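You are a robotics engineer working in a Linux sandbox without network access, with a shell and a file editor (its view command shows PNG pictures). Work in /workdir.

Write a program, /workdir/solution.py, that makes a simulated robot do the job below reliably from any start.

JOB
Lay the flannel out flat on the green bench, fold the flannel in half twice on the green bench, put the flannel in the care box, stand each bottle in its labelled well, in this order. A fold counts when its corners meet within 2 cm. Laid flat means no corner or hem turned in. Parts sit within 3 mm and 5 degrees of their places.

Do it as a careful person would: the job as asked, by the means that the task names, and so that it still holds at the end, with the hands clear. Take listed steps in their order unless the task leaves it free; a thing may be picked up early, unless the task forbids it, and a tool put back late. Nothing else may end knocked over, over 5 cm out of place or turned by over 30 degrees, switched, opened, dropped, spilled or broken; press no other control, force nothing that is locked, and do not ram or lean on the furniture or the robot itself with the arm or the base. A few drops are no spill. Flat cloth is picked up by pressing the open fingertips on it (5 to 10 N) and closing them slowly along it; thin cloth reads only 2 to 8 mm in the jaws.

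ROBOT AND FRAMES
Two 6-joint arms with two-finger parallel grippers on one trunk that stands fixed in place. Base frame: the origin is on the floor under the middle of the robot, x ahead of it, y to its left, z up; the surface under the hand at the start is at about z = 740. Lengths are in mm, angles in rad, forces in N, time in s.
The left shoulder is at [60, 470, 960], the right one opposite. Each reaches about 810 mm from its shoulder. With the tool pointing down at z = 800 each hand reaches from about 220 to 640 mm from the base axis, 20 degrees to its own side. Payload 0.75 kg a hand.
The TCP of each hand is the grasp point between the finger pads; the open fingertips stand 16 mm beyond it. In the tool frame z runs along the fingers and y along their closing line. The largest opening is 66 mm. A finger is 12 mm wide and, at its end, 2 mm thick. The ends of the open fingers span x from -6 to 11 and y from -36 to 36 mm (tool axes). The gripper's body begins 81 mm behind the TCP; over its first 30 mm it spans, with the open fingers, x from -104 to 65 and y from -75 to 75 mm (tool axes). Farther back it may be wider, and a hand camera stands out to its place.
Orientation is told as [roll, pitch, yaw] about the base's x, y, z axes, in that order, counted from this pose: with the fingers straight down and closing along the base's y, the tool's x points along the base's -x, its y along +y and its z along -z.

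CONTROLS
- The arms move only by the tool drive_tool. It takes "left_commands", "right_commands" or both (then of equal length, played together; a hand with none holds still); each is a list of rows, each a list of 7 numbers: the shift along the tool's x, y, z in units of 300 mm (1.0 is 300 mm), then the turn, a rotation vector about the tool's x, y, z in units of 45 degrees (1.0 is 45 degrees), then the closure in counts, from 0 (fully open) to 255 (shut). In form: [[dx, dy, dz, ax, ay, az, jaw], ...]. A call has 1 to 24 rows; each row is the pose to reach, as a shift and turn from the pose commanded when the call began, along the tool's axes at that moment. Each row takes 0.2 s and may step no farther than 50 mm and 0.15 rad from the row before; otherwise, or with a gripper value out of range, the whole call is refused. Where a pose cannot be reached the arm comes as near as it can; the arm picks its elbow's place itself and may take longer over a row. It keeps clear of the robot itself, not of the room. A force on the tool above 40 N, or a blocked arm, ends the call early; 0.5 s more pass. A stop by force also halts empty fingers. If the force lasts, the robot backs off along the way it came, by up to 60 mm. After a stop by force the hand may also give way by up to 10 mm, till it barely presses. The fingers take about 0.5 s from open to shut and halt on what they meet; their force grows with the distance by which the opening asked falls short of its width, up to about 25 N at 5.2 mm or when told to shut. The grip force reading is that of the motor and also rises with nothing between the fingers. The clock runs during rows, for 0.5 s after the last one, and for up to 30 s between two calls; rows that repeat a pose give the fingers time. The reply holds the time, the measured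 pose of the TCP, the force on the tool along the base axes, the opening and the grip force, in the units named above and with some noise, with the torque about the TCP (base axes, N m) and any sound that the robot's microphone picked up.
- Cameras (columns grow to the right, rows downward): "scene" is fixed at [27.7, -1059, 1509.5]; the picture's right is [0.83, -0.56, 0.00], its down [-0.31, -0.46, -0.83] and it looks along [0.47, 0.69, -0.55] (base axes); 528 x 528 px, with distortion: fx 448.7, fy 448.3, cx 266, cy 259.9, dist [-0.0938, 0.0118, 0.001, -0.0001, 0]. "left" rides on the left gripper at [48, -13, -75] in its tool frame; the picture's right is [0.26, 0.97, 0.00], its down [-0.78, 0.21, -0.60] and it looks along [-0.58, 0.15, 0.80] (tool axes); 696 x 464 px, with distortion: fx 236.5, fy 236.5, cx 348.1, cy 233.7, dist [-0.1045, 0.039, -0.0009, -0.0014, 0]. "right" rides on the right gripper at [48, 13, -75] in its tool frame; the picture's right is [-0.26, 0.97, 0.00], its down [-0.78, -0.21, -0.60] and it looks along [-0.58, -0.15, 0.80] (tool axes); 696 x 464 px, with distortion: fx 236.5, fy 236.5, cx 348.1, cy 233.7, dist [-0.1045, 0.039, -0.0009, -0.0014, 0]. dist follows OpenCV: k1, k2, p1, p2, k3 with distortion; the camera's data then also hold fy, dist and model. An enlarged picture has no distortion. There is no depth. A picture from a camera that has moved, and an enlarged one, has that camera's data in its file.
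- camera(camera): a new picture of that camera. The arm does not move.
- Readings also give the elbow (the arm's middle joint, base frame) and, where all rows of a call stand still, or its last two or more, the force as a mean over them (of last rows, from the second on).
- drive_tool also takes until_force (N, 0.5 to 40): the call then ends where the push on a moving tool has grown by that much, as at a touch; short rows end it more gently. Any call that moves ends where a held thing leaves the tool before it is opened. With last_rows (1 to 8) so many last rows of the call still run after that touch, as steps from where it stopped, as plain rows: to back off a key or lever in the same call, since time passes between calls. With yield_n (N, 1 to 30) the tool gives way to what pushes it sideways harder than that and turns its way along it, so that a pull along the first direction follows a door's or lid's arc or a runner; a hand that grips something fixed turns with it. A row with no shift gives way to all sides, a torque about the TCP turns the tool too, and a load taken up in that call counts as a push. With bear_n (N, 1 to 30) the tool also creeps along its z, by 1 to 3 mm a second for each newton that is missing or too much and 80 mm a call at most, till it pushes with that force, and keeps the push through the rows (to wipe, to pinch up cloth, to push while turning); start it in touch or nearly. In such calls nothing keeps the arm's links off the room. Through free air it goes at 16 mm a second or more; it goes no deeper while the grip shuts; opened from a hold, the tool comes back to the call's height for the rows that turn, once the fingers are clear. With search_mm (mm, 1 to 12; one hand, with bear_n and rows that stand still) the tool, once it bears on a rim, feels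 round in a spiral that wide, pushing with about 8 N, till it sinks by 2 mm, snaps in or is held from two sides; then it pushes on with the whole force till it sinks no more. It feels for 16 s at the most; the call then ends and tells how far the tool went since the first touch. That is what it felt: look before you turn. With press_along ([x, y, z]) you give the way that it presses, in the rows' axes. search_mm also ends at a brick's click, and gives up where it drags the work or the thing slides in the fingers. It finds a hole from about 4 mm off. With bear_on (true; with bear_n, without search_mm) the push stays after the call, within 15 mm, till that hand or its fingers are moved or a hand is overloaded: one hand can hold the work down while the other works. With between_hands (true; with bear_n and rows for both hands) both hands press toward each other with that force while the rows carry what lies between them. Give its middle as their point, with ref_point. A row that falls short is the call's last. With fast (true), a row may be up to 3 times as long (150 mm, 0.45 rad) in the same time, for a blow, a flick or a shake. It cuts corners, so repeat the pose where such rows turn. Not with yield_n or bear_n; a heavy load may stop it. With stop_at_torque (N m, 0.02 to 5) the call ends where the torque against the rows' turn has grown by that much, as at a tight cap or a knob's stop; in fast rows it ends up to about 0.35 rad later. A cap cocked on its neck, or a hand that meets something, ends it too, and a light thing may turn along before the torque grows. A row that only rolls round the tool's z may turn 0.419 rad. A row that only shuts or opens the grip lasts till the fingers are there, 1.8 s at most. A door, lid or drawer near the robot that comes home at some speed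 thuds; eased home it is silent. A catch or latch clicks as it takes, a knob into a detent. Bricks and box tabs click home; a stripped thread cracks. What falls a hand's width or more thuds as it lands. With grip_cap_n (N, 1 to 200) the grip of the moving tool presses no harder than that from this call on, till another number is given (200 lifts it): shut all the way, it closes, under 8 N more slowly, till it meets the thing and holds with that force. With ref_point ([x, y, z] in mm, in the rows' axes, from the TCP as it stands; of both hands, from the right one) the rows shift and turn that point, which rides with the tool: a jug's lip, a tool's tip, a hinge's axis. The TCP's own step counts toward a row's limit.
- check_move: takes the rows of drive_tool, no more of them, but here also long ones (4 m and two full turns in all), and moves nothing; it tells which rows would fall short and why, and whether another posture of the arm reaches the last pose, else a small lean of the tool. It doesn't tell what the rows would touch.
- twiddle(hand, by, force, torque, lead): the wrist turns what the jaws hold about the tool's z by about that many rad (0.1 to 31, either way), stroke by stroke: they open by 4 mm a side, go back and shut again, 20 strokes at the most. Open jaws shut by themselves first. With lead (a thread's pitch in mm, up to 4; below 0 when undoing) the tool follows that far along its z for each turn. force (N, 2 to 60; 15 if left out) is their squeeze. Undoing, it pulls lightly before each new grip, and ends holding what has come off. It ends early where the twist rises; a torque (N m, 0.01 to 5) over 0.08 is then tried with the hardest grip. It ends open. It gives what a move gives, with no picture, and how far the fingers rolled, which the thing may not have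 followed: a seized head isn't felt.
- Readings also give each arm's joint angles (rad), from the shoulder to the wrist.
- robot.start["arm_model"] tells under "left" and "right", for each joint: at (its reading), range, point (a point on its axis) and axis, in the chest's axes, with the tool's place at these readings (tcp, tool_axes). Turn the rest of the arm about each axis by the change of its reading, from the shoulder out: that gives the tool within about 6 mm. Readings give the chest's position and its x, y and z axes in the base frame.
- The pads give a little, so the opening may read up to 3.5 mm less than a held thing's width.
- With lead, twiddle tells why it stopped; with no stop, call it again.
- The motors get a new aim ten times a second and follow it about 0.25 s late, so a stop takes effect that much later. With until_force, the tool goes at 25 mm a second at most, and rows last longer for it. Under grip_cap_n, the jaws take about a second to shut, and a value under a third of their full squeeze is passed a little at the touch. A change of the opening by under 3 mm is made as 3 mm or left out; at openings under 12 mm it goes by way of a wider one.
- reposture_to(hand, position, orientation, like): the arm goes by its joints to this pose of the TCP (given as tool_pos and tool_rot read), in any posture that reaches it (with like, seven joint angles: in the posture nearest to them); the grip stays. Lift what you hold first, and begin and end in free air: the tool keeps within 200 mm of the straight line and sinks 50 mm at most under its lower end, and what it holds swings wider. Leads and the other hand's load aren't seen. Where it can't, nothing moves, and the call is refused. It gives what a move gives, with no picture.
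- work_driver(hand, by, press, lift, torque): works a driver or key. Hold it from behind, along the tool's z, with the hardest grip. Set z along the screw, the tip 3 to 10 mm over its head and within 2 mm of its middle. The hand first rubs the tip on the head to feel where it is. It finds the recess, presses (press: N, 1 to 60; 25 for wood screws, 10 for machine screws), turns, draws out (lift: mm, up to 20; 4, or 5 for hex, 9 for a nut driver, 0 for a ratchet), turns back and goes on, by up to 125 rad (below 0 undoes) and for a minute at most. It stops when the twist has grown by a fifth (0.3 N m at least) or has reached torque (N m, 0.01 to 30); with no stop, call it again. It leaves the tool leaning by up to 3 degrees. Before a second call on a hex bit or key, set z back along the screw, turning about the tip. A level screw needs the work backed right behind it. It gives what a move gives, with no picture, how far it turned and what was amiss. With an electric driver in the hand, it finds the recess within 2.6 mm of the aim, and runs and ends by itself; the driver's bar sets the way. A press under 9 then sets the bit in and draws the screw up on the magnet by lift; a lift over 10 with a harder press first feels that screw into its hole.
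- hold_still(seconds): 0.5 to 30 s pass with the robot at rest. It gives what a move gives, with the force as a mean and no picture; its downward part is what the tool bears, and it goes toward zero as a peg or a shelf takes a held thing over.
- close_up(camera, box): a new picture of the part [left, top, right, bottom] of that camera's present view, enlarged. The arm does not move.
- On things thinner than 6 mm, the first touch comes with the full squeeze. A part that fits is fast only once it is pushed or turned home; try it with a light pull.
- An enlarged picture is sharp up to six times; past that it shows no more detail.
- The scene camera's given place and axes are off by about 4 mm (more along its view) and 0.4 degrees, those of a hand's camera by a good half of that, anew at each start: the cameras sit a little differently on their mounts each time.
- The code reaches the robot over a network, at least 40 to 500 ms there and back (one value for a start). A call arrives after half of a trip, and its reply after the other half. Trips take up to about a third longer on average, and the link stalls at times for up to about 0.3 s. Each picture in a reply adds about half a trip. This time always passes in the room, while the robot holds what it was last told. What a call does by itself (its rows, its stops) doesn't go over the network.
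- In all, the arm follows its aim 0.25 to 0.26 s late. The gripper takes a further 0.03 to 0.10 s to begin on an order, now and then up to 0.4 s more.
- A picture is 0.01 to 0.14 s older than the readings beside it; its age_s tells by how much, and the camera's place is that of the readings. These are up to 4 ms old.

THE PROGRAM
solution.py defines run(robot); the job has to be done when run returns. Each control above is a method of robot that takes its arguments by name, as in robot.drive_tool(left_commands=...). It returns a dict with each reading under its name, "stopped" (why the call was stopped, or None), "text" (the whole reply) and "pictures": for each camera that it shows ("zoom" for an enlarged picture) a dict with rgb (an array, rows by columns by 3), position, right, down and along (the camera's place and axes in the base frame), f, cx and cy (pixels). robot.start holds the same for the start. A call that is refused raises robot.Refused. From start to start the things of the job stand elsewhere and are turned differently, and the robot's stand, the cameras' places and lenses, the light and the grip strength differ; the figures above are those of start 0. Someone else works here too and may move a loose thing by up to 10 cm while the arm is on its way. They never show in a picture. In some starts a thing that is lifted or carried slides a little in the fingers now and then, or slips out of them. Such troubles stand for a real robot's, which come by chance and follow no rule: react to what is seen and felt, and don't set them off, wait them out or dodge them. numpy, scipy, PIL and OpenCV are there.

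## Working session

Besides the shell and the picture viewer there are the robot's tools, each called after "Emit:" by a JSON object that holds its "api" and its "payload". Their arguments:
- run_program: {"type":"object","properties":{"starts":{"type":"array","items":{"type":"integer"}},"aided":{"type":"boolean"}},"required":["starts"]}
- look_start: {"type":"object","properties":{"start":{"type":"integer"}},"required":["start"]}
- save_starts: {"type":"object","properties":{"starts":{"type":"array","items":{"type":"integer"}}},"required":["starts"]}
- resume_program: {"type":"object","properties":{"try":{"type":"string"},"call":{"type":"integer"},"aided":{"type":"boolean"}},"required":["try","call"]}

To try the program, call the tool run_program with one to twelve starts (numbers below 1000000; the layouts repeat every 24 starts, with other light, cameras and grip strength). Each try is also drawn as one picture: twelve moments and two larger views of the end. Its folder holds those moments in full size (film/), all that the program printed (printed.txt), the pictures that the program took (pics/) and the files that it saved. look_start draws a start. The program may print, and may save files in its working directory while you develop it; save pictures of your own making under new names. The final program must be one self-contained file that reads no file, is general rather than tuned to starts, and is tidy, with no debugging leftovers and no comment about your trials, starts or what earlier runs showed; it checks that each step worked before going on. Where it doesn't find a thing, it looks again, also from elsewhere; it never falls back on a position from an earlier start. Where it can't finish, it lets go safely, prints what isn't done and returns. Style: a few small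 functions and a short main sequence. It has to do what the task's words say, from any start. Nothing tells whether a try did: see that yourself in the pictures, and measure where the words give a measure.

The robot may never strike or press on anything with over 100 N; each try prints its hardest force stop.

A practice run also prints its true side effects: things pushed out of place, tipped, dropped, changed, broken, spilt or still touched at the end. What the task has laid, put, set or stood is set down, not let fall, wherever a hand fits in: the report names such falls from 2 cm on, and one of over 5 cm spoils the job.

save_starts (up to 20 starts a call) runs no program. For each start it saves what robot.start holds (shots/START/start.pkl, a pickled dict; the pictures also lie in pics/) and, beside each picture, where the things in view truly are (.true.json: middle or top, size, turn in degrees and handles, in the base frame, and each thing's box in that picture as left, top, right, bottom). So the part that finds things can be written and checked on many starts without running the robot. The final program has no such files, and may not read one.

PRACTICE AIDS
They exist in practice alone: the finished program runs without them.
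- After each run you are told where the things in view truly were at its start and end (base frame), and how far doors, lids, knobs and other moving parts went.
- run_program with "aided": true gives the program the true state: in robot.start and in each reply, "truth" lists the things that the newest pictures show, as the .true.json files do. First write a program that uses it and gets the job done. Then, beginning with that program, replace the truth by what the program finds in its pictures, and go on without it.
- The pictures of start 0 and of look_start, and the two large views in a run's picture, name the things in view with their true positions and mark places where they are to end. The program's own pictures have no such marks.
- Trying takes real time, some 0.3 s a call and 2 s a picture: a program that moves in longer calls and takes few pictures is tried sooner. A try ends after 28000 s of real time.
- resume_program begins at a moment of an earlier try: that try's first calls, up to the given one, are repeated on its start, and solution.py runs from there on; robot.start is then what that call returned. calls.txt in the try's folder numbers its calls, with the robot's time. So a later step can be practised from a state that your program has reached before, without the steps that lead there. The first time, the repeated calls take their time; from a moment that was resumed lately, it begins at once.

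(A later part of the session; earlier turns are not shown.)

View /workdir/dev/m0.png

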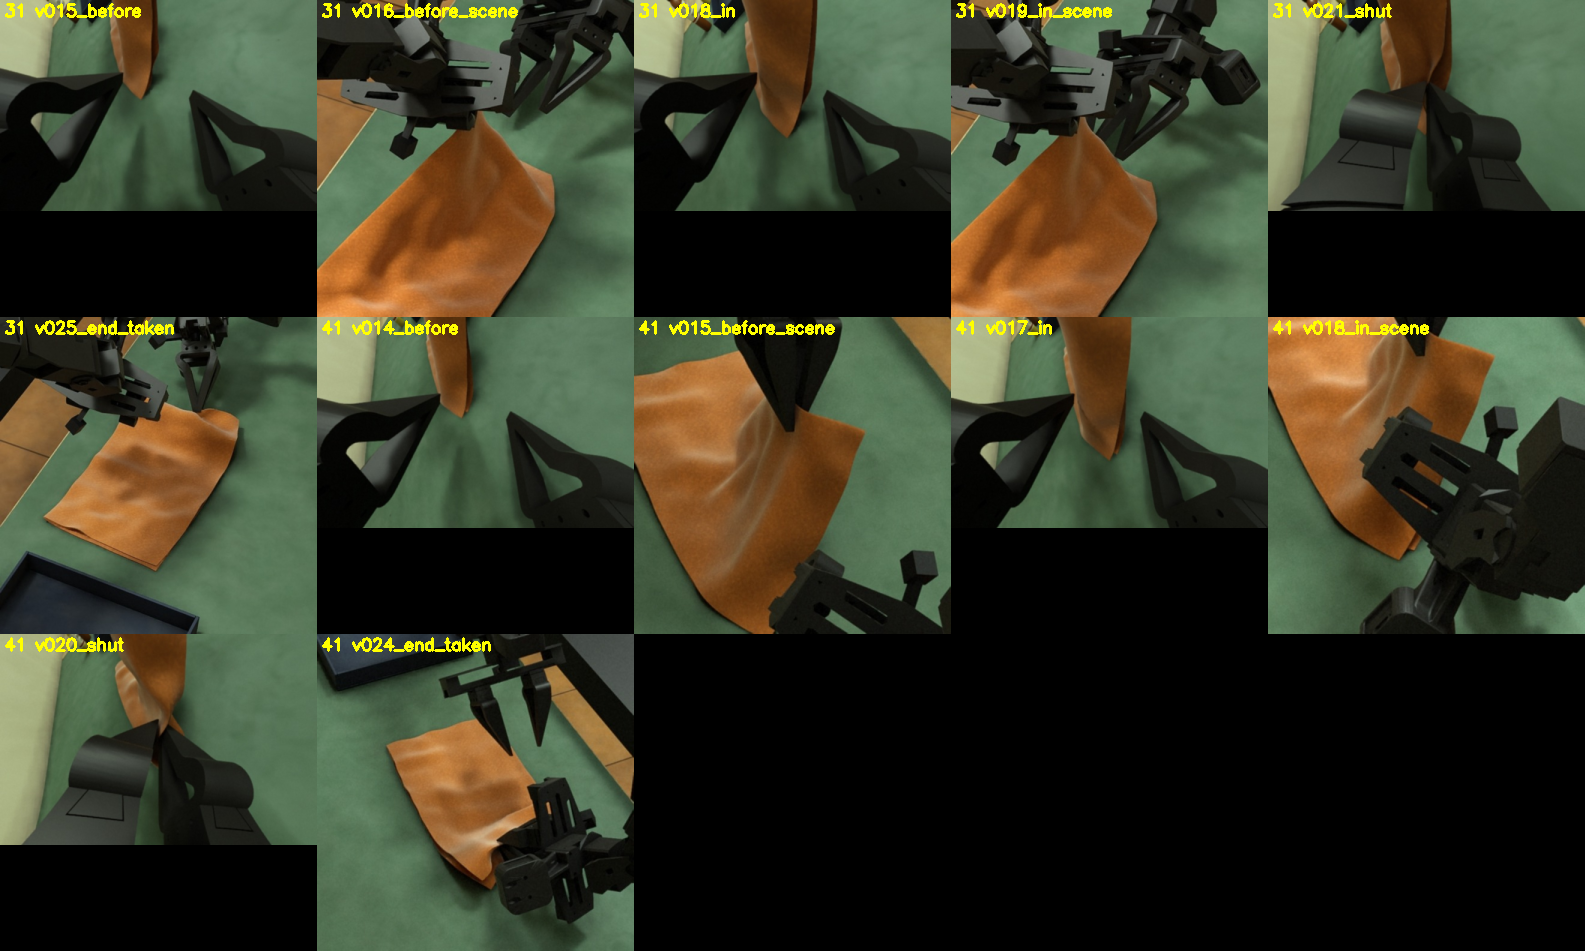

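```bash
cd /workdir && wc -l src/*.py && cat src/fold.py && cat dev/w1.py && cat dev/g40.py && cat x.sh b.sh
```

```text
  249 src/bottles.py
  458 src/cloth.py
  522 src/core.py
  124 src/dbg.py
  182 src/fold.py
 1535 total


# ---------------------------------------------------------------- folding the flannel and putting it away

def edgewise(lean, nod=0.3, yaw=0.0):
    """Tool axes with one finger above the other: the fingers lean by lean toward the left and by nod ahead."""
    return turn(UP * yaw) @ turn(AHEAD * lean) @ facing(0, nod)


def upward(axes):
    """The way from the lower fingertip to the upper one."""
    return axes[:, 1] * np.sign(axes[2, 1])


def by_lower(point, height, axes, gap):
    """The pose that has the lower fingertip at this height above a point."""
    return at_height(point, height) + gap / 2 * upward(axes), axes


def clamp(rig, hand, least, share=0.3):
    """Shuts the fingers on layers at least this thick, the hand sinking by a share of their travel."""
    gap, way = rig.gap[hand], upward(rig.pose(hand)[1])
    rig.drive({hand: [(-share * (gap - g) * way, STILL, g) for g in [*np.linspace(gap, 0, 12), 0.0, 0.0]]}, may_stop=True)
    if rig.opening(hand) < least:
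        raise Trouble("the fingers have missed a layer of the flannel")


def side_grip(sheet, hand):
    """The pose for pinching the middle of this hand's side hem."""
    corners = sheet.corners()
    inward = SIDE[hand] * level(corners[:2].mean(0) - corners[2:].mean(0))
    return (corners[2:] if hand == "left" else corners[:2]).mean(0) + 14 * inward, facing(bearing(inward), 0.5)


def first_fold(rig, sheet, length):
    """Lifts the flannel by the middles of its side hems and lays it down doubled; the hands keep hold of the fold."""
    for _ in range(2):
        poses = {hand: side_grip(sheet, hand) for hand in HANDS}
        rig.move({hand: [(at_height(point, 130) + SIDE[hand] * 50 * LEFT, axes)] for hand, (point, axes) in poses.items()})
        rig.grip(HANDS, OPEN)
        sheets = {hand: Sheet(rig, [rig.look(hand)], sheet) for hand in HANDS}
        if norm(sheets["left"].middle - sheet.middle) < 12:
            break
        sheet = survey(rig, sheet.middle)
    poses = {hand: side_grip(sheets[hand], hand) for hand in HANDS}
    if not pinch(rig, poses, 44):
        raise Trouble("the fingers do not get hold of the side hems")
    across = poses["left"][0] - poses["right"][0]
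    middle, half, hang = (rig.tip("left") + rig.tip("right")) / 2, norm(across) / 2 + 1.5, length / 2 - 19
    end = vec(max(325, near_edge(rig) + 35), max(lane(rig), 30), 0)

    def station(point, height, lean=0.0, way=LEFT):
        return {hand: leaned(hand, at_height(point + SIDE[hand] * half * way, height),
                             turn(-lean * LEFT) @ facing(bearing(-SIDE[hand] * way), 0.5)) for hand in HANDS}

    carry(rig, [station(middle, 40, 0, level(across)), station(middle, hang + 50, 0, level(across)),
                station(end + 215 * AHEAD, hang + 45, 0.3)], 22)
    rig.settle(station(end + 215 * AHEAD, hang + 20, 0.3), 2, 0.1)
    rig.play([station(end + x * AHEAD, hang + z, 0.3) for x, z in ((145, 6), (60, -45), (45, -60), (45, -60))], fast=True)
    carry(rig, [station(end, 22)], 18)


def take_end(rig):
    """The right hand holds the fold up, so that the left one can take both layers of the strip's end by their faces."""
    end = at_height(rig.tip("left"), 0)
    release(rig, ["right"], 36)
    rise(rig, ["right"], 90)

    def pinching(x, y, height):
        return end + vec(x, y, height), facing(-math.pi / 2, 0.7)

    def astride(x, y, height, swing=0.0):
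        return leaned("right", end + vec(x, y, height), turn(-swing * LEFT) @ facing(math.pi / 2, 0.7))

    def at_hem(x, y, height, swing=0.8, lean=-1.1):
        return end + vec(x, y, height), turn(swing * LEFT) @ edgewise(lean, 0.4)

    rig.gap["right"] = 50
    rig.move({"left": [pinching(8, -4, 55)]}, 12)
    rig.move({"right": [astride(6, -95, 110)]})
    rig.move({"right": [astride(6, -45, 44)], "left": [pinching(8, -4, 55)]}, 15)
    rig.settle({"right": astride(6, -45, 44), "left": pinching(8, -4, 55)}, 3, 0.05)
    clamp(rig, "right", 1.0, 0.0)
    release(rig, ["left"], 36)
    rig.move({"left": [pinching(8, 56, 105)]}, 20)
    rig.gap["left"] = OPEN
    rig.move({"left": [at_hem(68, 100, 65)]})
    rig.move({"right": [astride(52, -45, 109, 0.3)], "left": [at_hem(68, 70, 45)]}, 12)
    rig.settle({"right": astride(52, -45, 109, 0.3), "left": at_hem(68, 60, 40)}, 3, 0.05)
    rig.move({"left": [at_hem(68, 0, 38)]}, 12)
    clamp(rig, "left", 1.0, 0.0)
    rig.move({"left": [at_hem(66, 4, 32, 0, -0.95)], "right": [astride(-4, -45, 34)]}, 10)
    release(rig, ["right"], 36)
    rig.move({"right": [astride(-4, -85, 100)]})


def second_fold(rig, width):
    """Draws the strip out straight and turns the end that the left hand holds over onto the other end."""
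    start = vec(rig.tip("left")[0] + 8, 335, TOP)
    rig.move({"right": [watching("right", start - 200 * LEFT)]})
    rig.move({"left": [(start + 32 * UP, edgewise(-0.9))]}, 20, ease=5)
    corners = Sheet(rig, views_of(rig, start - 170 * LEFT, ["right"])).corners()
    way, start = level(corners[:2].mean(0) - corners[2:].mean(0)), rig.tip("left")
    travel = 2 * (corners[:2].mean(0) - start) @ way - width - 10

    def pose(along, height, lean):
        return leaned("left", at_height(start + along * way, height), edgewise(lean, yaw=bearing(way) + math.pi / 2))

    rig.move({"left": [pose(14, 58, -0.4), pose(47, 72, 0.15), pose(89, 68, 0.45), pose(124, 66, 0.5),
                       pose(travel - 70, 66, 0.5), pose(travel - 5, 45, 0.5)]}, 14, ease=3)
    rig.settle({"left": pose(travel, 24, 0.5)}, 2, 0.1)
    release(rig, ["left"], 26)
    rig.move({"left": [pose(travel + 35, 45, 0.45), pose(travel + 35, 120, 0.4)]}, 12)


def is_neat(stack, length, width):
    """Whether the stack has a quarter of the flannel's size and no layer ends short of its borders."""
    corners = stack.corners()
    points = grid(stack.middle, 100, 1, 10)
    shade = np.log(cv2.GaussianBlur(stack.views[-1].from_above(points)[..., :2].sum(-1), (0, 0), 1) + 20)
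    depth = np.min([(points - a) @ np.cross(UP, unit(b - a)) for a, b in zip(corners, np.roll(corners, -1, 0))], 0)
    inner = (depth > 24) & (norm(points - corners[:2].mean(0)) > 55)
    edges = (np.hypot(*np.gradient(shade))[inner] > 0.045).sum()
    excess = sides(corners) - vec(length, width, length, width) / 2
    say("neat", edges, excess, stack.missing(corners))
    return True


def fold(rig, sheet):
    """Folds the flat flannel in half twice and returns the shape of the stack."""
    lengths = sides(sheet.corners())
    length, width = lengths[::2].mean(), lengths[1::2].mean()
    first_fold(rig, sheet, length)
    take_end(rig)
    second_fold(rig, width)
    stack = survey(rig, rig.tip("left") + 60 * LEFT)
    if not is_neat(stack, length, width):
        raise Trouble("the corners of the folded flannel do not meet")
    return stack


def press(rig, hand, point, axes):
    """Stands the open fingertips on the stack."""
    stand(rig, {hand: (point, axes)}, OPEN, 19)
    rig.bear({hand: [(STILL, STILL, OPEN)] * 10}, 4)


def turn_round(rig, stack):
    """Turns the stack on the bench, so that its last fold faces the box."""
    corners = stack.corners()
    yaw = bearing(stack.middle - SHOULDER["left"]) + math.pi / 2
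    angle = math.pi + bearing(corners[1] + corners[2] - corners[0] - corners[3])
    press(rig, "left", corners.mean(0), facing(yaw))
    tip = rig.tip("left")
    for shares in np.arange(1, 33).reshape(2, 16) / 32:
        rig.play([{"left": (tip + 40 * share * AHEAD, facing(yaw - angle * share))} for share in shares],
                 may_stop=True, bear_n=4, press_along=[0, 0, 1])
    rise(rig, ["left"])


def put_in_box(rig, stack):
    """The right hand takes the stack by its fold, while the left one holds it still, and draws it into the box."""
    corners = stack.corners()
    edge, inward = corners[:2].mean(0), np.cross(UP, level(corners[1] - corners[0]))
    yaw = bearing(inward) - math.pi / 2
    axes, rig.gap["right"] = edgewise(0.95, 0, yaw), 50
    rig.move({"right": [by_lower(edge - 60 * inward, 120, axes, 50), by_lower(edge - 25 * inward, 25, axes, 50)]})
    rig.settle({"right": by_lower(edge - 20 * inward, 8, axes, 50)})
    press(rig, "left", edge + 80 * inward, facing(bearing(-inward), 0.4))
    rig.bear({"right": [(STILL, STILL, 50)] * 14}, 3)
    rig.bear({"right": [(along * inward, STILL, 50) for along in np.linspace(2, 46, 20)]}, 3)
    clamp(rig, "right", 2.5)
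    rig.move({"left": [(at_height(edge + 120 * inward, 120), rig.pose("left")[1]), watching("left", on_box(rig.box, STILL))]})

    def pose(y, height, lean):
        return leaned("right", on_box(rig.box, vec(0, y, height)), edgewise(lean, 0, rig.box[2]))

    rig.move({"right": [(at_height(rig.tip("right") - 30 * inward, 32), edgewise(0.78, 0, yaw)), pose(200, 45, 0.75),
                        pose(150, 64, 0.85)]}, 22, ease=5)
    rig.move({"right": [pose(70, 62, 0.95), pose(10, 55, 0.9), pose(-27, 45, 0.85), pose(-47, 24, 0.8)]}, 14, ease=5)
    release(rig, ["right"], 28)
    rig.move({"right": [pose(-84, 58, 0.8), pose(-94, 130, 0.4)]}, 12)
def run(robot):
    rig=setup(robot)
    try:
        clear_lane(rig)
        sheet=flatten(rig); snap(rig,'FLAT')
        try:
            stack=fold(rig,sheet)
            turn_round(rig,stack); stack=survey(rig,stack.middle+40*X)
            find_box(rig); put_in_box(rig,stack)
        except Trouble: snap(rig,'trouble'); put_down(rig); raise
        keep('inbox',find_box(rig),rig.box)
        place_bottles(rig); say('BOTTLES')
    except Trouble: pass
    park(rig); snap(rig,'end',on_box(rig.box,vec(0,-20,30)),190)
_clamp=clamp
def clamp(rig,h,*a):
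    if h=='left': dump(rig.look('left'),'in'); snap(rig,'in_scene',rig.tip('left'),110); say('tips',rig.tip('left'),rig.tip('right'))
    try: _clamp(rig,h,*a)
    finally:
        if h=='left': dump(rig.look('left'),'shut')
_settle=Rig.settle
def _st(s,goals,*a):
    _settle(s,goals,*a)
    if len(goals)==2 and s.tip('right')[2]>TOP+90: dump(s.look('left'),'before'); snap(s,'before_scene',s.tip('right')-50*UP,110); say('tips',s.tip('left'),s.tip('right'))
Rig.settle=_st
def run(robot):
    rig=resumed(robot); say('end',rig.tip('left'))
    try: take_end(rig)
    except Trouble: pass
#!/bin/bash
# ./x.sh gN first-batch-number
cd /workdir; (cat dev/gl.py dev/$1.py; python3 dev/cal.py ${2:-067}) > dev/x.py; ./b.sh $(cat dev/parts) x
#!/bin/bash
cd /workdir; cat src/core.py $(for f in "${@:1:$#-1}"; do echo src/$f.py; done) src/dbg.py dev/${@: -1}.py > solution.py; python3 -m py_compile solution.py
```

```bash
cd /workdir && cat src/core.py
```

```text
"""Lay the flannel flat, fold it twice, put it in the care box and stand the bottles in their wells."""
import copy
import math

import cv2
import numpy as np
from scipy.optimize import least_squares
from scipy.spatial.transform import Rotation

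# The robot (mm, rad).
HANDS = ("left", "right")
SIDE = {"left": 1, "right": -1}
OTHER = {"left": "right", "right": "left"}
SHOULDER = {hand: np.array([60.0, 470.0 * SIDE[hand], 960.0]) for hand in HANDS}
UPPER_ARM, FOREARM, HAND_LENGTH, TIP, OPEN = 305.9, 300.0, 199.7, 16.0, 66.0
WRIST_REACH, LOWEST_RISE, LEAST_BEND = 566.0, 0.38, 0.15
HAND_BALLS = np.array([[0, 0, -22, 22], [0, 0, -65, 40], [0, 48, -120, 36], [0, -48, -120, 36], [48, 0, -100, 22],
                       [-50, 0, -135, 36], [-100, 0, -125, 38], [0, 0, -165, 42]], float)
FINGER_BALLS = np.array([[0, 38, -12, 12], [0, -38, -12, 12], [0, 45, -50, 18], [0, -45, -50, 18]], float)
FINGERS_DOWN = np.diag([-1.0, 1.0, -1.0])
AHEAD, LEFT, UP = np.eye(3)
STILL = np.zeros(3)

# The things (mm); places on the box count from the middle of its compartment.
TOP = 740.0
BENCH_HALF = np.array([297.0, 547.0])
BENCH_COLOUR = np.array([85.0, 115.0, 85.0])
GLARE = 245  # a red this bright is overexposed
BOX_CORNERS = np.array([[108.0, 109, 0], [-108, 109, 0], [-108, -161, 0], [108, -161, 0]])
BOX_HEIGHT, STRIP, WELLS = 32.0, 26.0, -130.5  # the heights of its walls and of the strip with the wells, and the strip's y
BOTTLES = {"oil": (14.0, 90.0, 1.05), "polish": (18.0, 102.0, 1.8)}  # radius, height, red over green
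CLOTH = 300.0
NEAR = 290.0  # the nearest x at which the hands have room to work
HEMS = {False: {0, 3}, True: {1, 2}}  # the numbers of the corners of the near and of the far hem
ROUNDS = 14


class Trouble(Exception):
    """A step has not worked."""


# ---------------------------------------------------------------- geometry

def vec(*parts):
    return np.array(parts, float)


def norm(v):
    return np.linalg.norm(v, axis=-1)


def unit(v):
    return v / np.maximum(norm(v), 1e-9)[..., None]


def level(v):
    return unit(v * [1, 1, 0])


def at_height(point, height):
    return vec(point[0], point[1], TOP + height)


def turn(rotvec):
    return Rotation.from_rotvec(rotvec).as_matrix()


def turn_between(old, new):
    return Rotation.from_matrix(new @ old.T).as_rotvec()


def bearing(v):
    return math.atan2(v[1], v[0])


def toward(angle):
    return vec(math.cos(angle), math.sin(angle), 0)


def facing(yaw, tilt=0.0):
    """Tool axes with the fingers leaning by tilt toward yaw; they close along a level line."""
    return turn(UP * yaw) @ turn(vec(0, -tilt, 0)) @ FINGERS_DOWN


def tilt_of(axes):
    return math.acos(min(-axes[2, 2], 1))


def arm_slopes(to_wrist):
    """The angles at which the upper arm and the forearm rise."""
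    span, slope = min(norm(to_wrist), UPPER_ARM + FOREARM - 1), math.atan2(to_wrist[2], norm(to_wrist[:2]))
    return (slope + math.acos((UPPER_ARM ** 2 + span ** 2 - FOREARM ** 2) / (2 * UPPER_ARM * span)),
            slope - math.acos((FOREARM ** 2 + span ** 2 - UPPER_ARM ** 2) / (2 * FOREARM * span)))


def overreach(hand, tip, axes):
    """By about how many mm the arm is too short for this pose, if the wrist is to stay bent downward."""
    to_wrist = tip - (HAND_LENGTH + TIP) * axes[:, 2] - SHOULDER[hand]
    upper, fore = arm_slopes(to_wrist)
    bend = fore - math.atan2(axes[2, 2], axes[:, 2] @ level(to_wrist))
    return max(norm(to_wrist) - WRIST_REACH, 250 * (LOWEST_RISE - upper), 150 * (LEAST_BEND - bend), 0)


def reaches(hand, tip, axes):
    return overreach(hand, tip, axes) == 0


def reaching(hand, tip, spin=0.0, tilt=0.0):
    """A pose with the fingertips at tip, leaning no more than the arm's length asks for."""
    yaw = bearing(tip - SHOULDER[hand]) + spin
    return tip, min((facing(yaw, t) for t in np.arange(tilt, 1.5, 0.02)), key=lambda axes: overreach(hand, tip, axes))


def leaned(hand, tip, axes):
    """The pose, with its fingers swung away from the shoulder as far as the arm's length asks for."""
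    about = np.cross(level(tip - SHOULDER[hand]), UP)
    options = turn(np.outer(np.arange(0, 1.4, 0.02), about)) @ axes
    return tip, min(options, key=lambda option: overreach(hand, tip, option))


def joint_lines(hand, tcp, axes):
    """Direction of, and a point on, each joint's axis with the tool at this pose."""
    shoulder, wrist = SHOULDER[hand], tcp - HAND_LENGTH * axes[:, 2]
    ahead = toward(bearing(wrist - shoulder))
    across = np.cross(UP, ahead)
    slope = arm_slopes(wrist - shoulder)[0]
    elbow = shoulder + UPPER_ARM * (ahead * math.cos(slope) + UP * math.sin(slope))
    forearm = unit(wrist - elbow)
    bend = unit(np.cross(forearm, axes[:, 2]))
    bend *= 1 if bend @ across >= 0 else -1
    return (np.array([UP, across, across, forearm, bend, axes[:, 2]]),
            np.array([shoulder, shoulder, elbow, wrist, wrist, wrist]))


def balls(hand, tip, axes):
    """Middles and radii of balls that cover the hand and the forearm."""
    elbow, wrist = joint_lines(hand, tip - TIP * axes[:, 2], axes)[1][2:4]
    return (np.vstack([tip + HAND_BALLS[:, :3] @ axes.T, np.linspace(wrist, elbow, 5)]),
            np.r_[HAND_BALLS[:, 3], [42] * 5])


def room_between(one, other):
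    return (norm(one[0][:, None] - other[0]) - one[1][:, None] - other[1]).min()


def true_pose(lines, tcp, axes, error):
    """Where the tool is, given its read pose and the offsets of the joints (0-5) and stand (6-11)."""
    directions, points = lines
    turns = turn(np.vstack([error[9:12], directions * error[:6, None]]))
    for rotation, point in zip(turns[::-1], [*points[::-1], points[0]]):
        tcp, axes = point + rotation @ (tcp - point), rotation @ axes
    return tcp + error[6:9], axes


# ---------------------------------------------------------------- pictures

class View:
    """A picture, with its colours scaled to the bench's green, and its camera."""

    def __init__(self, picture, gain):
        self.position = vec(*picture["position"])
        self.axes = np.array([picture["right"], picture["down"], picture["along"]], float)
        self.focal = vec(picture["f"], picture.get("fy", picture["f"]))
        self.centre = vec(picture["cx"], picture["cy"])
        self.dist = vec(*picture.get("dist", [0] * 5))
        rgb = cv2.GaussianBlur(picture["rgb"].astype(np.float32), (0, 0), 0.7)
        green = (rgb[..., 1] > 1.08 * np.maximum(rgb[..., 0], rgb[..., 2])) & (rgb[..., 1] > 35)
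        self.gain = BENCH_COLOUR / np.median(rgb[green], 0) if green.mean() > 0.03 else gain
        self.rgb = rgb * self.gain.astype(np.float32)
        self.rgb[..., 0] = np.where(rgb[..., 0] > GLARE, self.rgb.max(-1), self.rgb[..., 0])

    def moved(self, rotation, position):
        view = copy.copy(self)
        view.axes, view.position = self.axes @ rotation.T, position
        return view

    def project(self, points):
        local = (points - self.position) @ self.axes.T
        depth = np.maximum(local[..., 2], 1e-3)
        x, y = local[..., 0] / depth, local[..., 1] / depth
        k1, k2, p1, p2, k3 = self.dist
        r2 = np.minimum(x * x + y * y, 6)
        radial = 1 + r2 * (k1 + r2 * (k2 + r2 * k3))
        bent = np.stack([x * radial + 2 * p1 * x * y + p2 * (r2 + 2 * x * x),
                         y * radial + 2 * p2 * x * y + p1 * (r2 + 2 * y * y)], -1)
        return np.clip(self.centre + self.focal * bent, -1e4, 1e4)

    def rays(self, pixels):
        bent = ((pixels - self.centre) / self.focal).reshape(-1, 1, 2)
        flat = cv2.undistortPointsIter(bent, np.eye(3), self.dist, None, None, (3, 30, 1e-7))
        return unit(np.c_[flat[:, 0], np.ones(len(flat))] @ self.axes)

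    def colours(self, pixels):
        """Colours at a 2-D array of pixels; black outside the picture."""
        return cv2.remap(self.rgb, pixels.astype(np.float32), None, cv2.INTER_LINEAR)

    def from_above(self, points):
        return self.colours(self.project(points))


def is_green(rgb):
    return (rgb[..., 1] > 1.15 * np.maximum(rgb[..., 0], rgb[..., 2])) & (rgb[..., 1] > 22)


def is_blue(rgb):
    return (rgb[..., 2] > 1.12 * rgb[..., 0]) & (rgb[..., 2] > 0.95 * rgb[..., 1]) & (rgb[..., 2] > 12)


def is_warm(rgb):
    return (rgb[..., 0] > 0.92 * rgb[..., 1]) & (rgb[..., 0] > 1.15 * rgb[..., 2]) & (rgb[..., 1] > 30)


def is_orange(rgb, gain):
    glaring = (rgb[..., 0] > GLARE * gain[0]) & (rgb[..., 1] > 1.3 * rgb[..., 2])
    return glaring | (rgb[..., 0] > 1.25 * rgb[..., 1]) & (rgb[..., 0] > 1.6 * rgb[..., 2]) & (rgb[..., 0] > 30)


def grid(middle, half, step, height=0.0):
    """Points of a level plane, as rows along x and columns along y."""
    xs, ys = (np.arange(-h, h + step / 2, step) for h in np.broadcast_to(half, 2))
    return np.stack(np.meshgrid(middle[0] + xs, middle[1] + ys, [TOP + height], indexing="ij"), -1)[:, :, 0]


# ---------------------------------------------------------------- the robot

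class Rig:
    """The robot and what is known of its errors. A pose is the fingertips' place and the tool's axes."""

    def __init__(self, robot):
        self.robot, self.reading = robot, robot.start
        self.gap = {hand: OPEN if robot.start[hand + "_finger_gap"] > 12 else 0.0 for hand in HANDS}
        self.error = {"left": np.zeros(18), "right": np.zeros(18), "scene": np.zeros(6)}
        self.gain = {camera: np.ones(3) for camera in self.error}
        self.scene = self.picture("scene")
        self.bench = self.box = None
        self.held = self.gripped = None  # a held bottle's foot in the tool's axes, and those axes while it stood upright

    def read(self, hand):
        axes = Rotation.from_euler("xyz", self.reading[hand + "_tool_rot"]).as_matrix() @ FINGERS_DOWN
        return vec(*self.reading[hand + "_tool_pos"]), axes

    def corrected(self, hand, tcp, axes):
        tcp, axes = true_pose(joint_lines(hand, tcp, axes), tcp, axes, self.error[hand])
        return tcp + TIP * axes[:, 2], axes

    def pose(self, hand):
        return self.corrected(hand, *self.read(hand))

    def tip(self, hand):
        return self.pose(hand)[0]

    def as_read(self, hand, tip, axes):
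        """The reading at which the fingertips truly have this pose."""
        tcp, read_axes = tip - TIP * axes[:, 2], axes
        for _ in range(3):
            got_tip, got_axes = self.corrected(hand, tcp, read_axes)
            tcp, read_axes = tcp + tip - got_tip, axes @ got_axes.T @ read_axes
        return tcp, read_axes

    def drive(self, shifts, may_stop=False, **options):
        """One call. shifts: for each hand, rows of (shift, turn, gap) in the base's axes."""
        commands = {}
        for hand, rows in shifts.items():
            axes = self.read(hand)[1]
            commands[hand + "_commands"] = [
                np.r_[shift @ axes / 300, rotvec @ axes / (math.pi / 4), 255 * (1 - gap / OPEN)].tolist()
                for shift, rotvec, gap in rows]
            self.gap[hand] = rows[-1][2]
        try:
            self.reading = self.robot.drive_tool(**commands, **options)
        except self.robot.Refused as refusal:
            raise Trouble(f"a move was refused: {refusal}") from None
        if self.reading["stopped"] and not may_stop:
            raise Trouble(self.reading["stopped"])
        return self.reading["stopped"]

    def move(self, paths, step=42.0, ease=1, **options):
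        """Takes each hand through its list of poses, the hands keeping in step.

        Speed changes are spread over ease rows; five rows keep a hanging cloth from swinging."""
        poses = {hand: [self.read(hand)] for hand in paths}
        for k in range(max(map(len, paths.values()))):
            legs = {}
            for hand, path in paths.items():
                (tcp, axes), goal = poses[hand][-1], self.as_read(hand, *path[min(k, len(path) - 1)])
                legs[hand] = tcp, axes, goal[0] - tcp, turn_between(axes, goal[1])
            count = max(math.ceil(max(norm(leg[2]) / step, norm(leg[3]) / 0.12, 1)) for leg in legs.values())
            for hand, (tcp, axes, shift, rotvec) in legs.items():
                poses[hand] += [(tcp + shift * f, turn(rotvec * f) @ axes) for f in np.arange(1, count + 1) / count]
        total = len(poses[hand]) - 1
        size = math.ceil(total / math.ceil(total / (25 - ease)))
        for first in range(0, total, size):
            shifts = {}
            for hand, path in poses.items():
                tcp, axes = path[first]
                rows = np.array([np.r_[p - tcp, turn_between(axes, a)] for p, a in path[first:first + size + 1]])
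                rows = np.pad(rows, ((ease - 1, ease - 1), (0, 0)), "edge")
                rows = [rows[k:k + ease].mean(0) for k in range(1, len(rows) - ease + 1)]
                shifts[hand] = [(row[:3], row[3:], self.gap[hand]) for row in rows]
            if self.drive(shifts, **options):
                return True
        return False

    def play(self, stations, **options):
        """One call with a row for each of these stations, which give the hands' poses."""
        shifts = {}
        for hand in stations[0]:
            tcp, axes = self.read(hand)
            goals = [self.as_read(hand, *station[hand]) for station in stations]
            shifts[hand] = [(goal[0] - tcp, turn_between(axes, goal[1]), self.gap[hand]) for goal in goals]
        self.drive(shifts, **options)

    def settle(self, goals, within=1.5, angle=0.012):
        """Brings the hands to these poses, making up for the sag and friction of the joints, unless one stands on something."""
        for _ in range(5):
            off = {hand: [goal] for hand, goal in goals.items()
                   if norm(goal[0] - self.tip(hand)) > within or norm(turn_between(self.pose(hand)[1], goal[1])) > angle}
            if not off or any(self.reading[hand + "_ft_force"][2] > 13 for hand in off):
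                break
            self.move(off)

    def unwind(self, hand):
        """Turns a wrist that has flipped over back to its usual posture; the hand must be empty and in free air."""
        joints = self.reading[hand + "_joint angles"]
        if abs(joints[4]) > 1.9 or joints[5] < 0 or abs(joints[6]) > 2.9:
            way = toward(-SIDE[hand] * np.clip(joints[0], -0.8, 0.8))
            tcp, axes = self.as_read(hand, *reaching(hand, SHOULDER[hand] + 350 * way + 80 * UP))
            try:
                self.reading = self.robot.reposture_to(
                    hand=hand, position=tcp.tolist(), like=[*joints[:4], 0.0, 1.5, 0.0],
                    orientation=Rotation.from_matrix(axes @ FINGERS_DOWN).as_euler("xyz").tolist())
            except self.robot.Refused as refusal:
                raise Trouble(f"the {hand} wrist cannot be turned back: {refusal}") from None

    def grip(self, hands, gap):
        self.drive({hand: [(STILL, STILL, gap)] * 2 for hand in hands})

    def opening(self, hand):
        return self.reading[hand + "_finger_gap"]

    def bear(self, shifts, force, **options):
        """Plays these rows with the hands pressing down."""
        down = unit(sum(-UP @ self.read(hand)[1] for hand in shifts))
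        return self.drive(shifts, may_stop=True, bear_n=force, press_along=down.tolist(), **options)

    def picture(self, camera, box=None):
        if box is None:
            picture = self.robot.camera(camera=camera)["pictures"][camera]
        else:
            picture = self.robot.close_up(camera=camera, box=[int(b) for b in box])["pictures"]["zoom"]
        view = View(picture, self.gain[camera])
        view.camera, self.gain[camera] = camera, view.gain
        if camera in HANDS:
            view.tool = self.read(camera)
            view.lines = joint_lines(camera, *view.tool)
        return view

    def look(self, camera, box=None):
        return placed(self.picture(camera, box), self.error[camera])

    def enlarged(self, point, radius):
        """The scene camera's picture of a ball, without corrections."""
        half = np.clip(radius * self.scene.focal[0] / norm(point - self.scene.position), 44, 260)
        middle = np.clip(self.scene.project(point), half, np.array(self.scene.rgb.shape[1::-1]) - 1 - half)
        return self.picture("scene", [*(middle - half), *(middle + half)])

    def look_at(self, point, radius):
        return placed(self.enlarged(point, radius), self.error["scene"])


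def placed(view, error):
    """The view with its camera where it truly is; a hand's error ends with that of its camera's mount."""
    if view.camera == "scene":
        return view.moved(turn(error[:3]), view.position + error[3:6])
    tcp, axes = view.tool
    true_tcp, true_axes = true_pose(view.lines, tcp, axes, error)
    return view.moved(true_axes @ turn(error[15:18]) @ axes.T,
                      true_tcp + true_axes @ ((view.position - tcp) @ axes + error[12:15]))


# ---------------------------------------------------------------- the bench, the box and the calibration

def on_box(box, points):
    """Base-frame places of points given on the box, whose place is (x, y, yaw)."""
    return at_height(box, 0) + points @ turn(UP * box[2]).T


def borders(bench, box, eye):
    """Points along the borders of the green as seen from eye, the way to the green, and which are the box's."""
    points, normals, of_box = [], [], []
    signs = np.array([[1, 1], [1, -1], [-1, -1], [-1, 1]])
    for corners, boxed in ((np.c_[bench + signs * BENCH_HALF, [TOP] * 4], False), (on_box(box, BOX_CORNERS), True)):
        for a, b in zip(corners, np.roll(corners, -1, 0)):
            normal = unit(np.cross(b - a, UP))
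            line = a + np.outer(np.linspace(0.05, 0.95, 16 if boxed else 36), b - a)
            points.append(line + UP * BOX_HEIGHT * (boxed and (eye - a) @ normal < 0))
            normals += [normal] * len(line)
            of_box += [boxed] * len(line)
    return np.vstack(points), np.array(normals), np.array(of_box)


def find_borders(view, points, normals, of_box, window):
    """Looks across each expected border for the step into green: its pixel, its normal, whether it shows."""
    pixels = view.project(points)
    along = unit(view.project(points + np.cross(normals, UP)) - pixels)
    across = np.c_[along[:, 1], -along[:, 0]]
    across *= np.sign(((view.project(points + normals) - pixels) * across).sum(1))[:, None]
    steps = np.arange(-window - 3, window + 3.1, 0.5)
    rgb = view.colours(pixels[:, None] + across[:, None] * steps[:, None])
    greenness = np.maximum(rgb[..., 1] - np.maximum(rgb[..., 0], rgb[..., 2]), -12)
    slope = greenness[:, 7:-5] - greenness[:, 5:-7]
    other = np.where(of_box[:, None], is_blue(rgb), is_warm(rgb))
    likely = is_green(rgb)[:, 11:-1] & (other[:, 1:-11] | other[:, 3:-9])
    slope_at = slope * cv2.dilate(likely.astype(np.uint8), np.ones((1, 7)))
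    best = np.clip(slope_at.argmax(1), 1, slope.shape[1] - 2)
    before, peak, after = (slope[np.arange(len(best)), best + k] for k in (-1, 0, 1))
    fraction = np.clip(0.5 * (before - after) / (before - 2 * peak + after - 1e-6), -1, 1)
    shows = (slope_at.max(1) > 4) & (best == slope_at.argmax(1)) & ((points - view.position) @ view.axes[2] > 30)
    shows &= (pixels > 8).all(1) & (pixels < np.array(view.rgb.shape[1::-1]) - 8).all(1)
    return pixels + across * (steps[best + 6] + 0.5 * fraction)[:, None], across, shows


def fit_borders(views, model, guess, spread, windows):
    """Finds the values at which model(view, values) = (placed view, border points...) fits the pictures."""
    values = guess
    for window in windows:
        seen = []
        for view in views:
            camera, outline = model(view, values)
            seen.append(find_borders(camera, *outline, window))

        def misfit(trial):
            parts = []
            for view, (pixels, across, shows) in zip(views, seen):
                camera, outline = model(view, trial)
                parts.append(((camera.project(outline[0][shows]) - pixels[shows]) * across[shows]).sum(1))
            return np.concatenate([*parts, (trial - guess) / spread * max(window / 4, 2)])

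        fit = least_squares(misfit, values, x_scale=spread, loss="soft_l1", f_scale=window / 6, max_nfev=6)
        values = fit.x
    rest = np.abs(fit.fun[:-len(guess)])
    return values, np.median(rest) if len(rest) > 25 else np.inf


def best_place(points, score, size):
    """The middle of the rectangle of this size (in cells) that holds the greatest score."""
    total = cv2.boxFilter(score.astype(np.float32), -1, (size[1], size[0]), borderType=cv2.BORDER_CONSTANT)
    return points[np.unravel_index(total.argmax(), total.shape)], total.max()


def rough_box(view, bench):
    points = grid(bench, BENCH_HALF, 4, BOX_HEIGHT / 2)
    rgb = view.from_above(points)
    place, share = best_place(points, 1.0 * (is_blue(rgb) & (rgb[..., 2] > 1.25 * rgb[..., 0])) - is_green(rgb), (54, 54))
    if share < 0.15:
        raise Trouble("the care box is not to be seen")
    return vec(place[0], place[1], 0)


def find_bench(rig):
    """Finds the bench and the box, and with them where the scene camera truly is."""
    view = rig.picture("scene")
    points = grid(vec(550, 0), (500, 1000), 4)
    rgb = view.from_above(points)
    place, share = best_place(points, 1.0 * is_green(rgb) - (is_warm(rgb) & (rgb[..., 1] > 70)), (148, 273))
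    if share < 0.25:
        raise Trouble("the green bench is not to be seen")
    views = [rig.enlarged(place + vec(0, y, 0), 400) for y in (-290, 290)]

    def model(view, values):
        return placed(view, values), borders(values[6:8], values[8:], view.position)

    guess = np.r_[np.zeros(6), place[:2], rough_box(view, place)]
    spread = vec(*[0.007] * 3, *[4] * 3, *[30] * 4, 0.1)
    values, rest = fit_borders(views, model, guess, spread, (20, 12, 6, 4, 3))
    if rest > 0.8:
        raise Trouble("the borders of the bench do not fit the picture")
    rig.error["scene"], rig.bench, rig.box = values[:6], values[6:8], values[8:]


def parked(rig, hand):
    """A drawn-back pose in which the arm hides least of the bench from the scene camera."""
    eye = rig.scene.position
    sights = unit(grid(vec(480, -70), (220, 450), 55).reshape(-1, 3) - eye)
    poses = [(SHOULDER[hand] + 250 * toward(-SIDE[hand] * yaw) + vec(0, 0, 60), facing(-SIDE[hand] * yaw, 0.2))
             for yaw in (0.0, 0.5, -0.5, 1.0, -1.0, -1.4)]

    def hidden(pose):
        wrist = joint_lines(hand, *pose)[1][3]
        parts = np.linspace(wrist, pose[0], 4) - eye
        return (norm(np.cross(sights[:, None], parts)).min(1) < 110).sum()

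    return min(poses, key=hidden)


def park(rig, hands=HANDS):
    """Lifts the hands clear of the things on the bench and draws them back."""
    paths = {}
    for hand in hands:
        tip, axes = rig.pose(hand)
        paths[hand] = [(tip + max(TOP + 150 - tip[2], 0) * unit(UP - 0.5 * axes[:, 2]), axes), parked(rig, hand)]
    rig.move(paths)


def calibrate(rig, hand):
    """Shows the hand's camera the bench from several postures and works out the arm's errors."""
    views = []
    for yaw, reach, height, tilt, spin in ((0.1, 300, 330, 0.1, 0.0), (0.2, 400, 240, 0.0, 1.4),
                                           (0.55, 420, 170, 0.1, 0.9), (0.8, 620, 210, 0.65, 0.0),
                                           (0.8, 430, 190, 0.1, -0.7), (0.5, 380, 280, 0.0, -1.4),
                                           (0.3, 560, 200, 0.5, -0.3), (0.7, 270, 340, 0.7, 0.0)):
        tip = at_height(SHOULDER[hand] + reach * toward(-SIDE[hand] * yaw), height)
        rig.move({hand: [reaching(hand, tip, -SIDE[hand] * spin, tilt)]})
        rig.grip([hand], OPEN)
        views.append(rig.picture(hand))
    park(rig, [hand])
    outlines = {id(view): borders(rig.bench, rig.box, view.position) for view in views}
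    spread = np.repeat([0.04, 0.05, 6, 0.005, 2.5, 0.005], 3)
    rig.error[hand], rest = fit_borders(views, lambda view, values: (placed(view, values), outlines[id(view)]),
                                        np.zeros(18), spread, (30, 18, 10, 6, 4, 3))
    if rest > 0.8:
        raise Trouble(f"the {hand} hand's pictures do not fit the bench")
```

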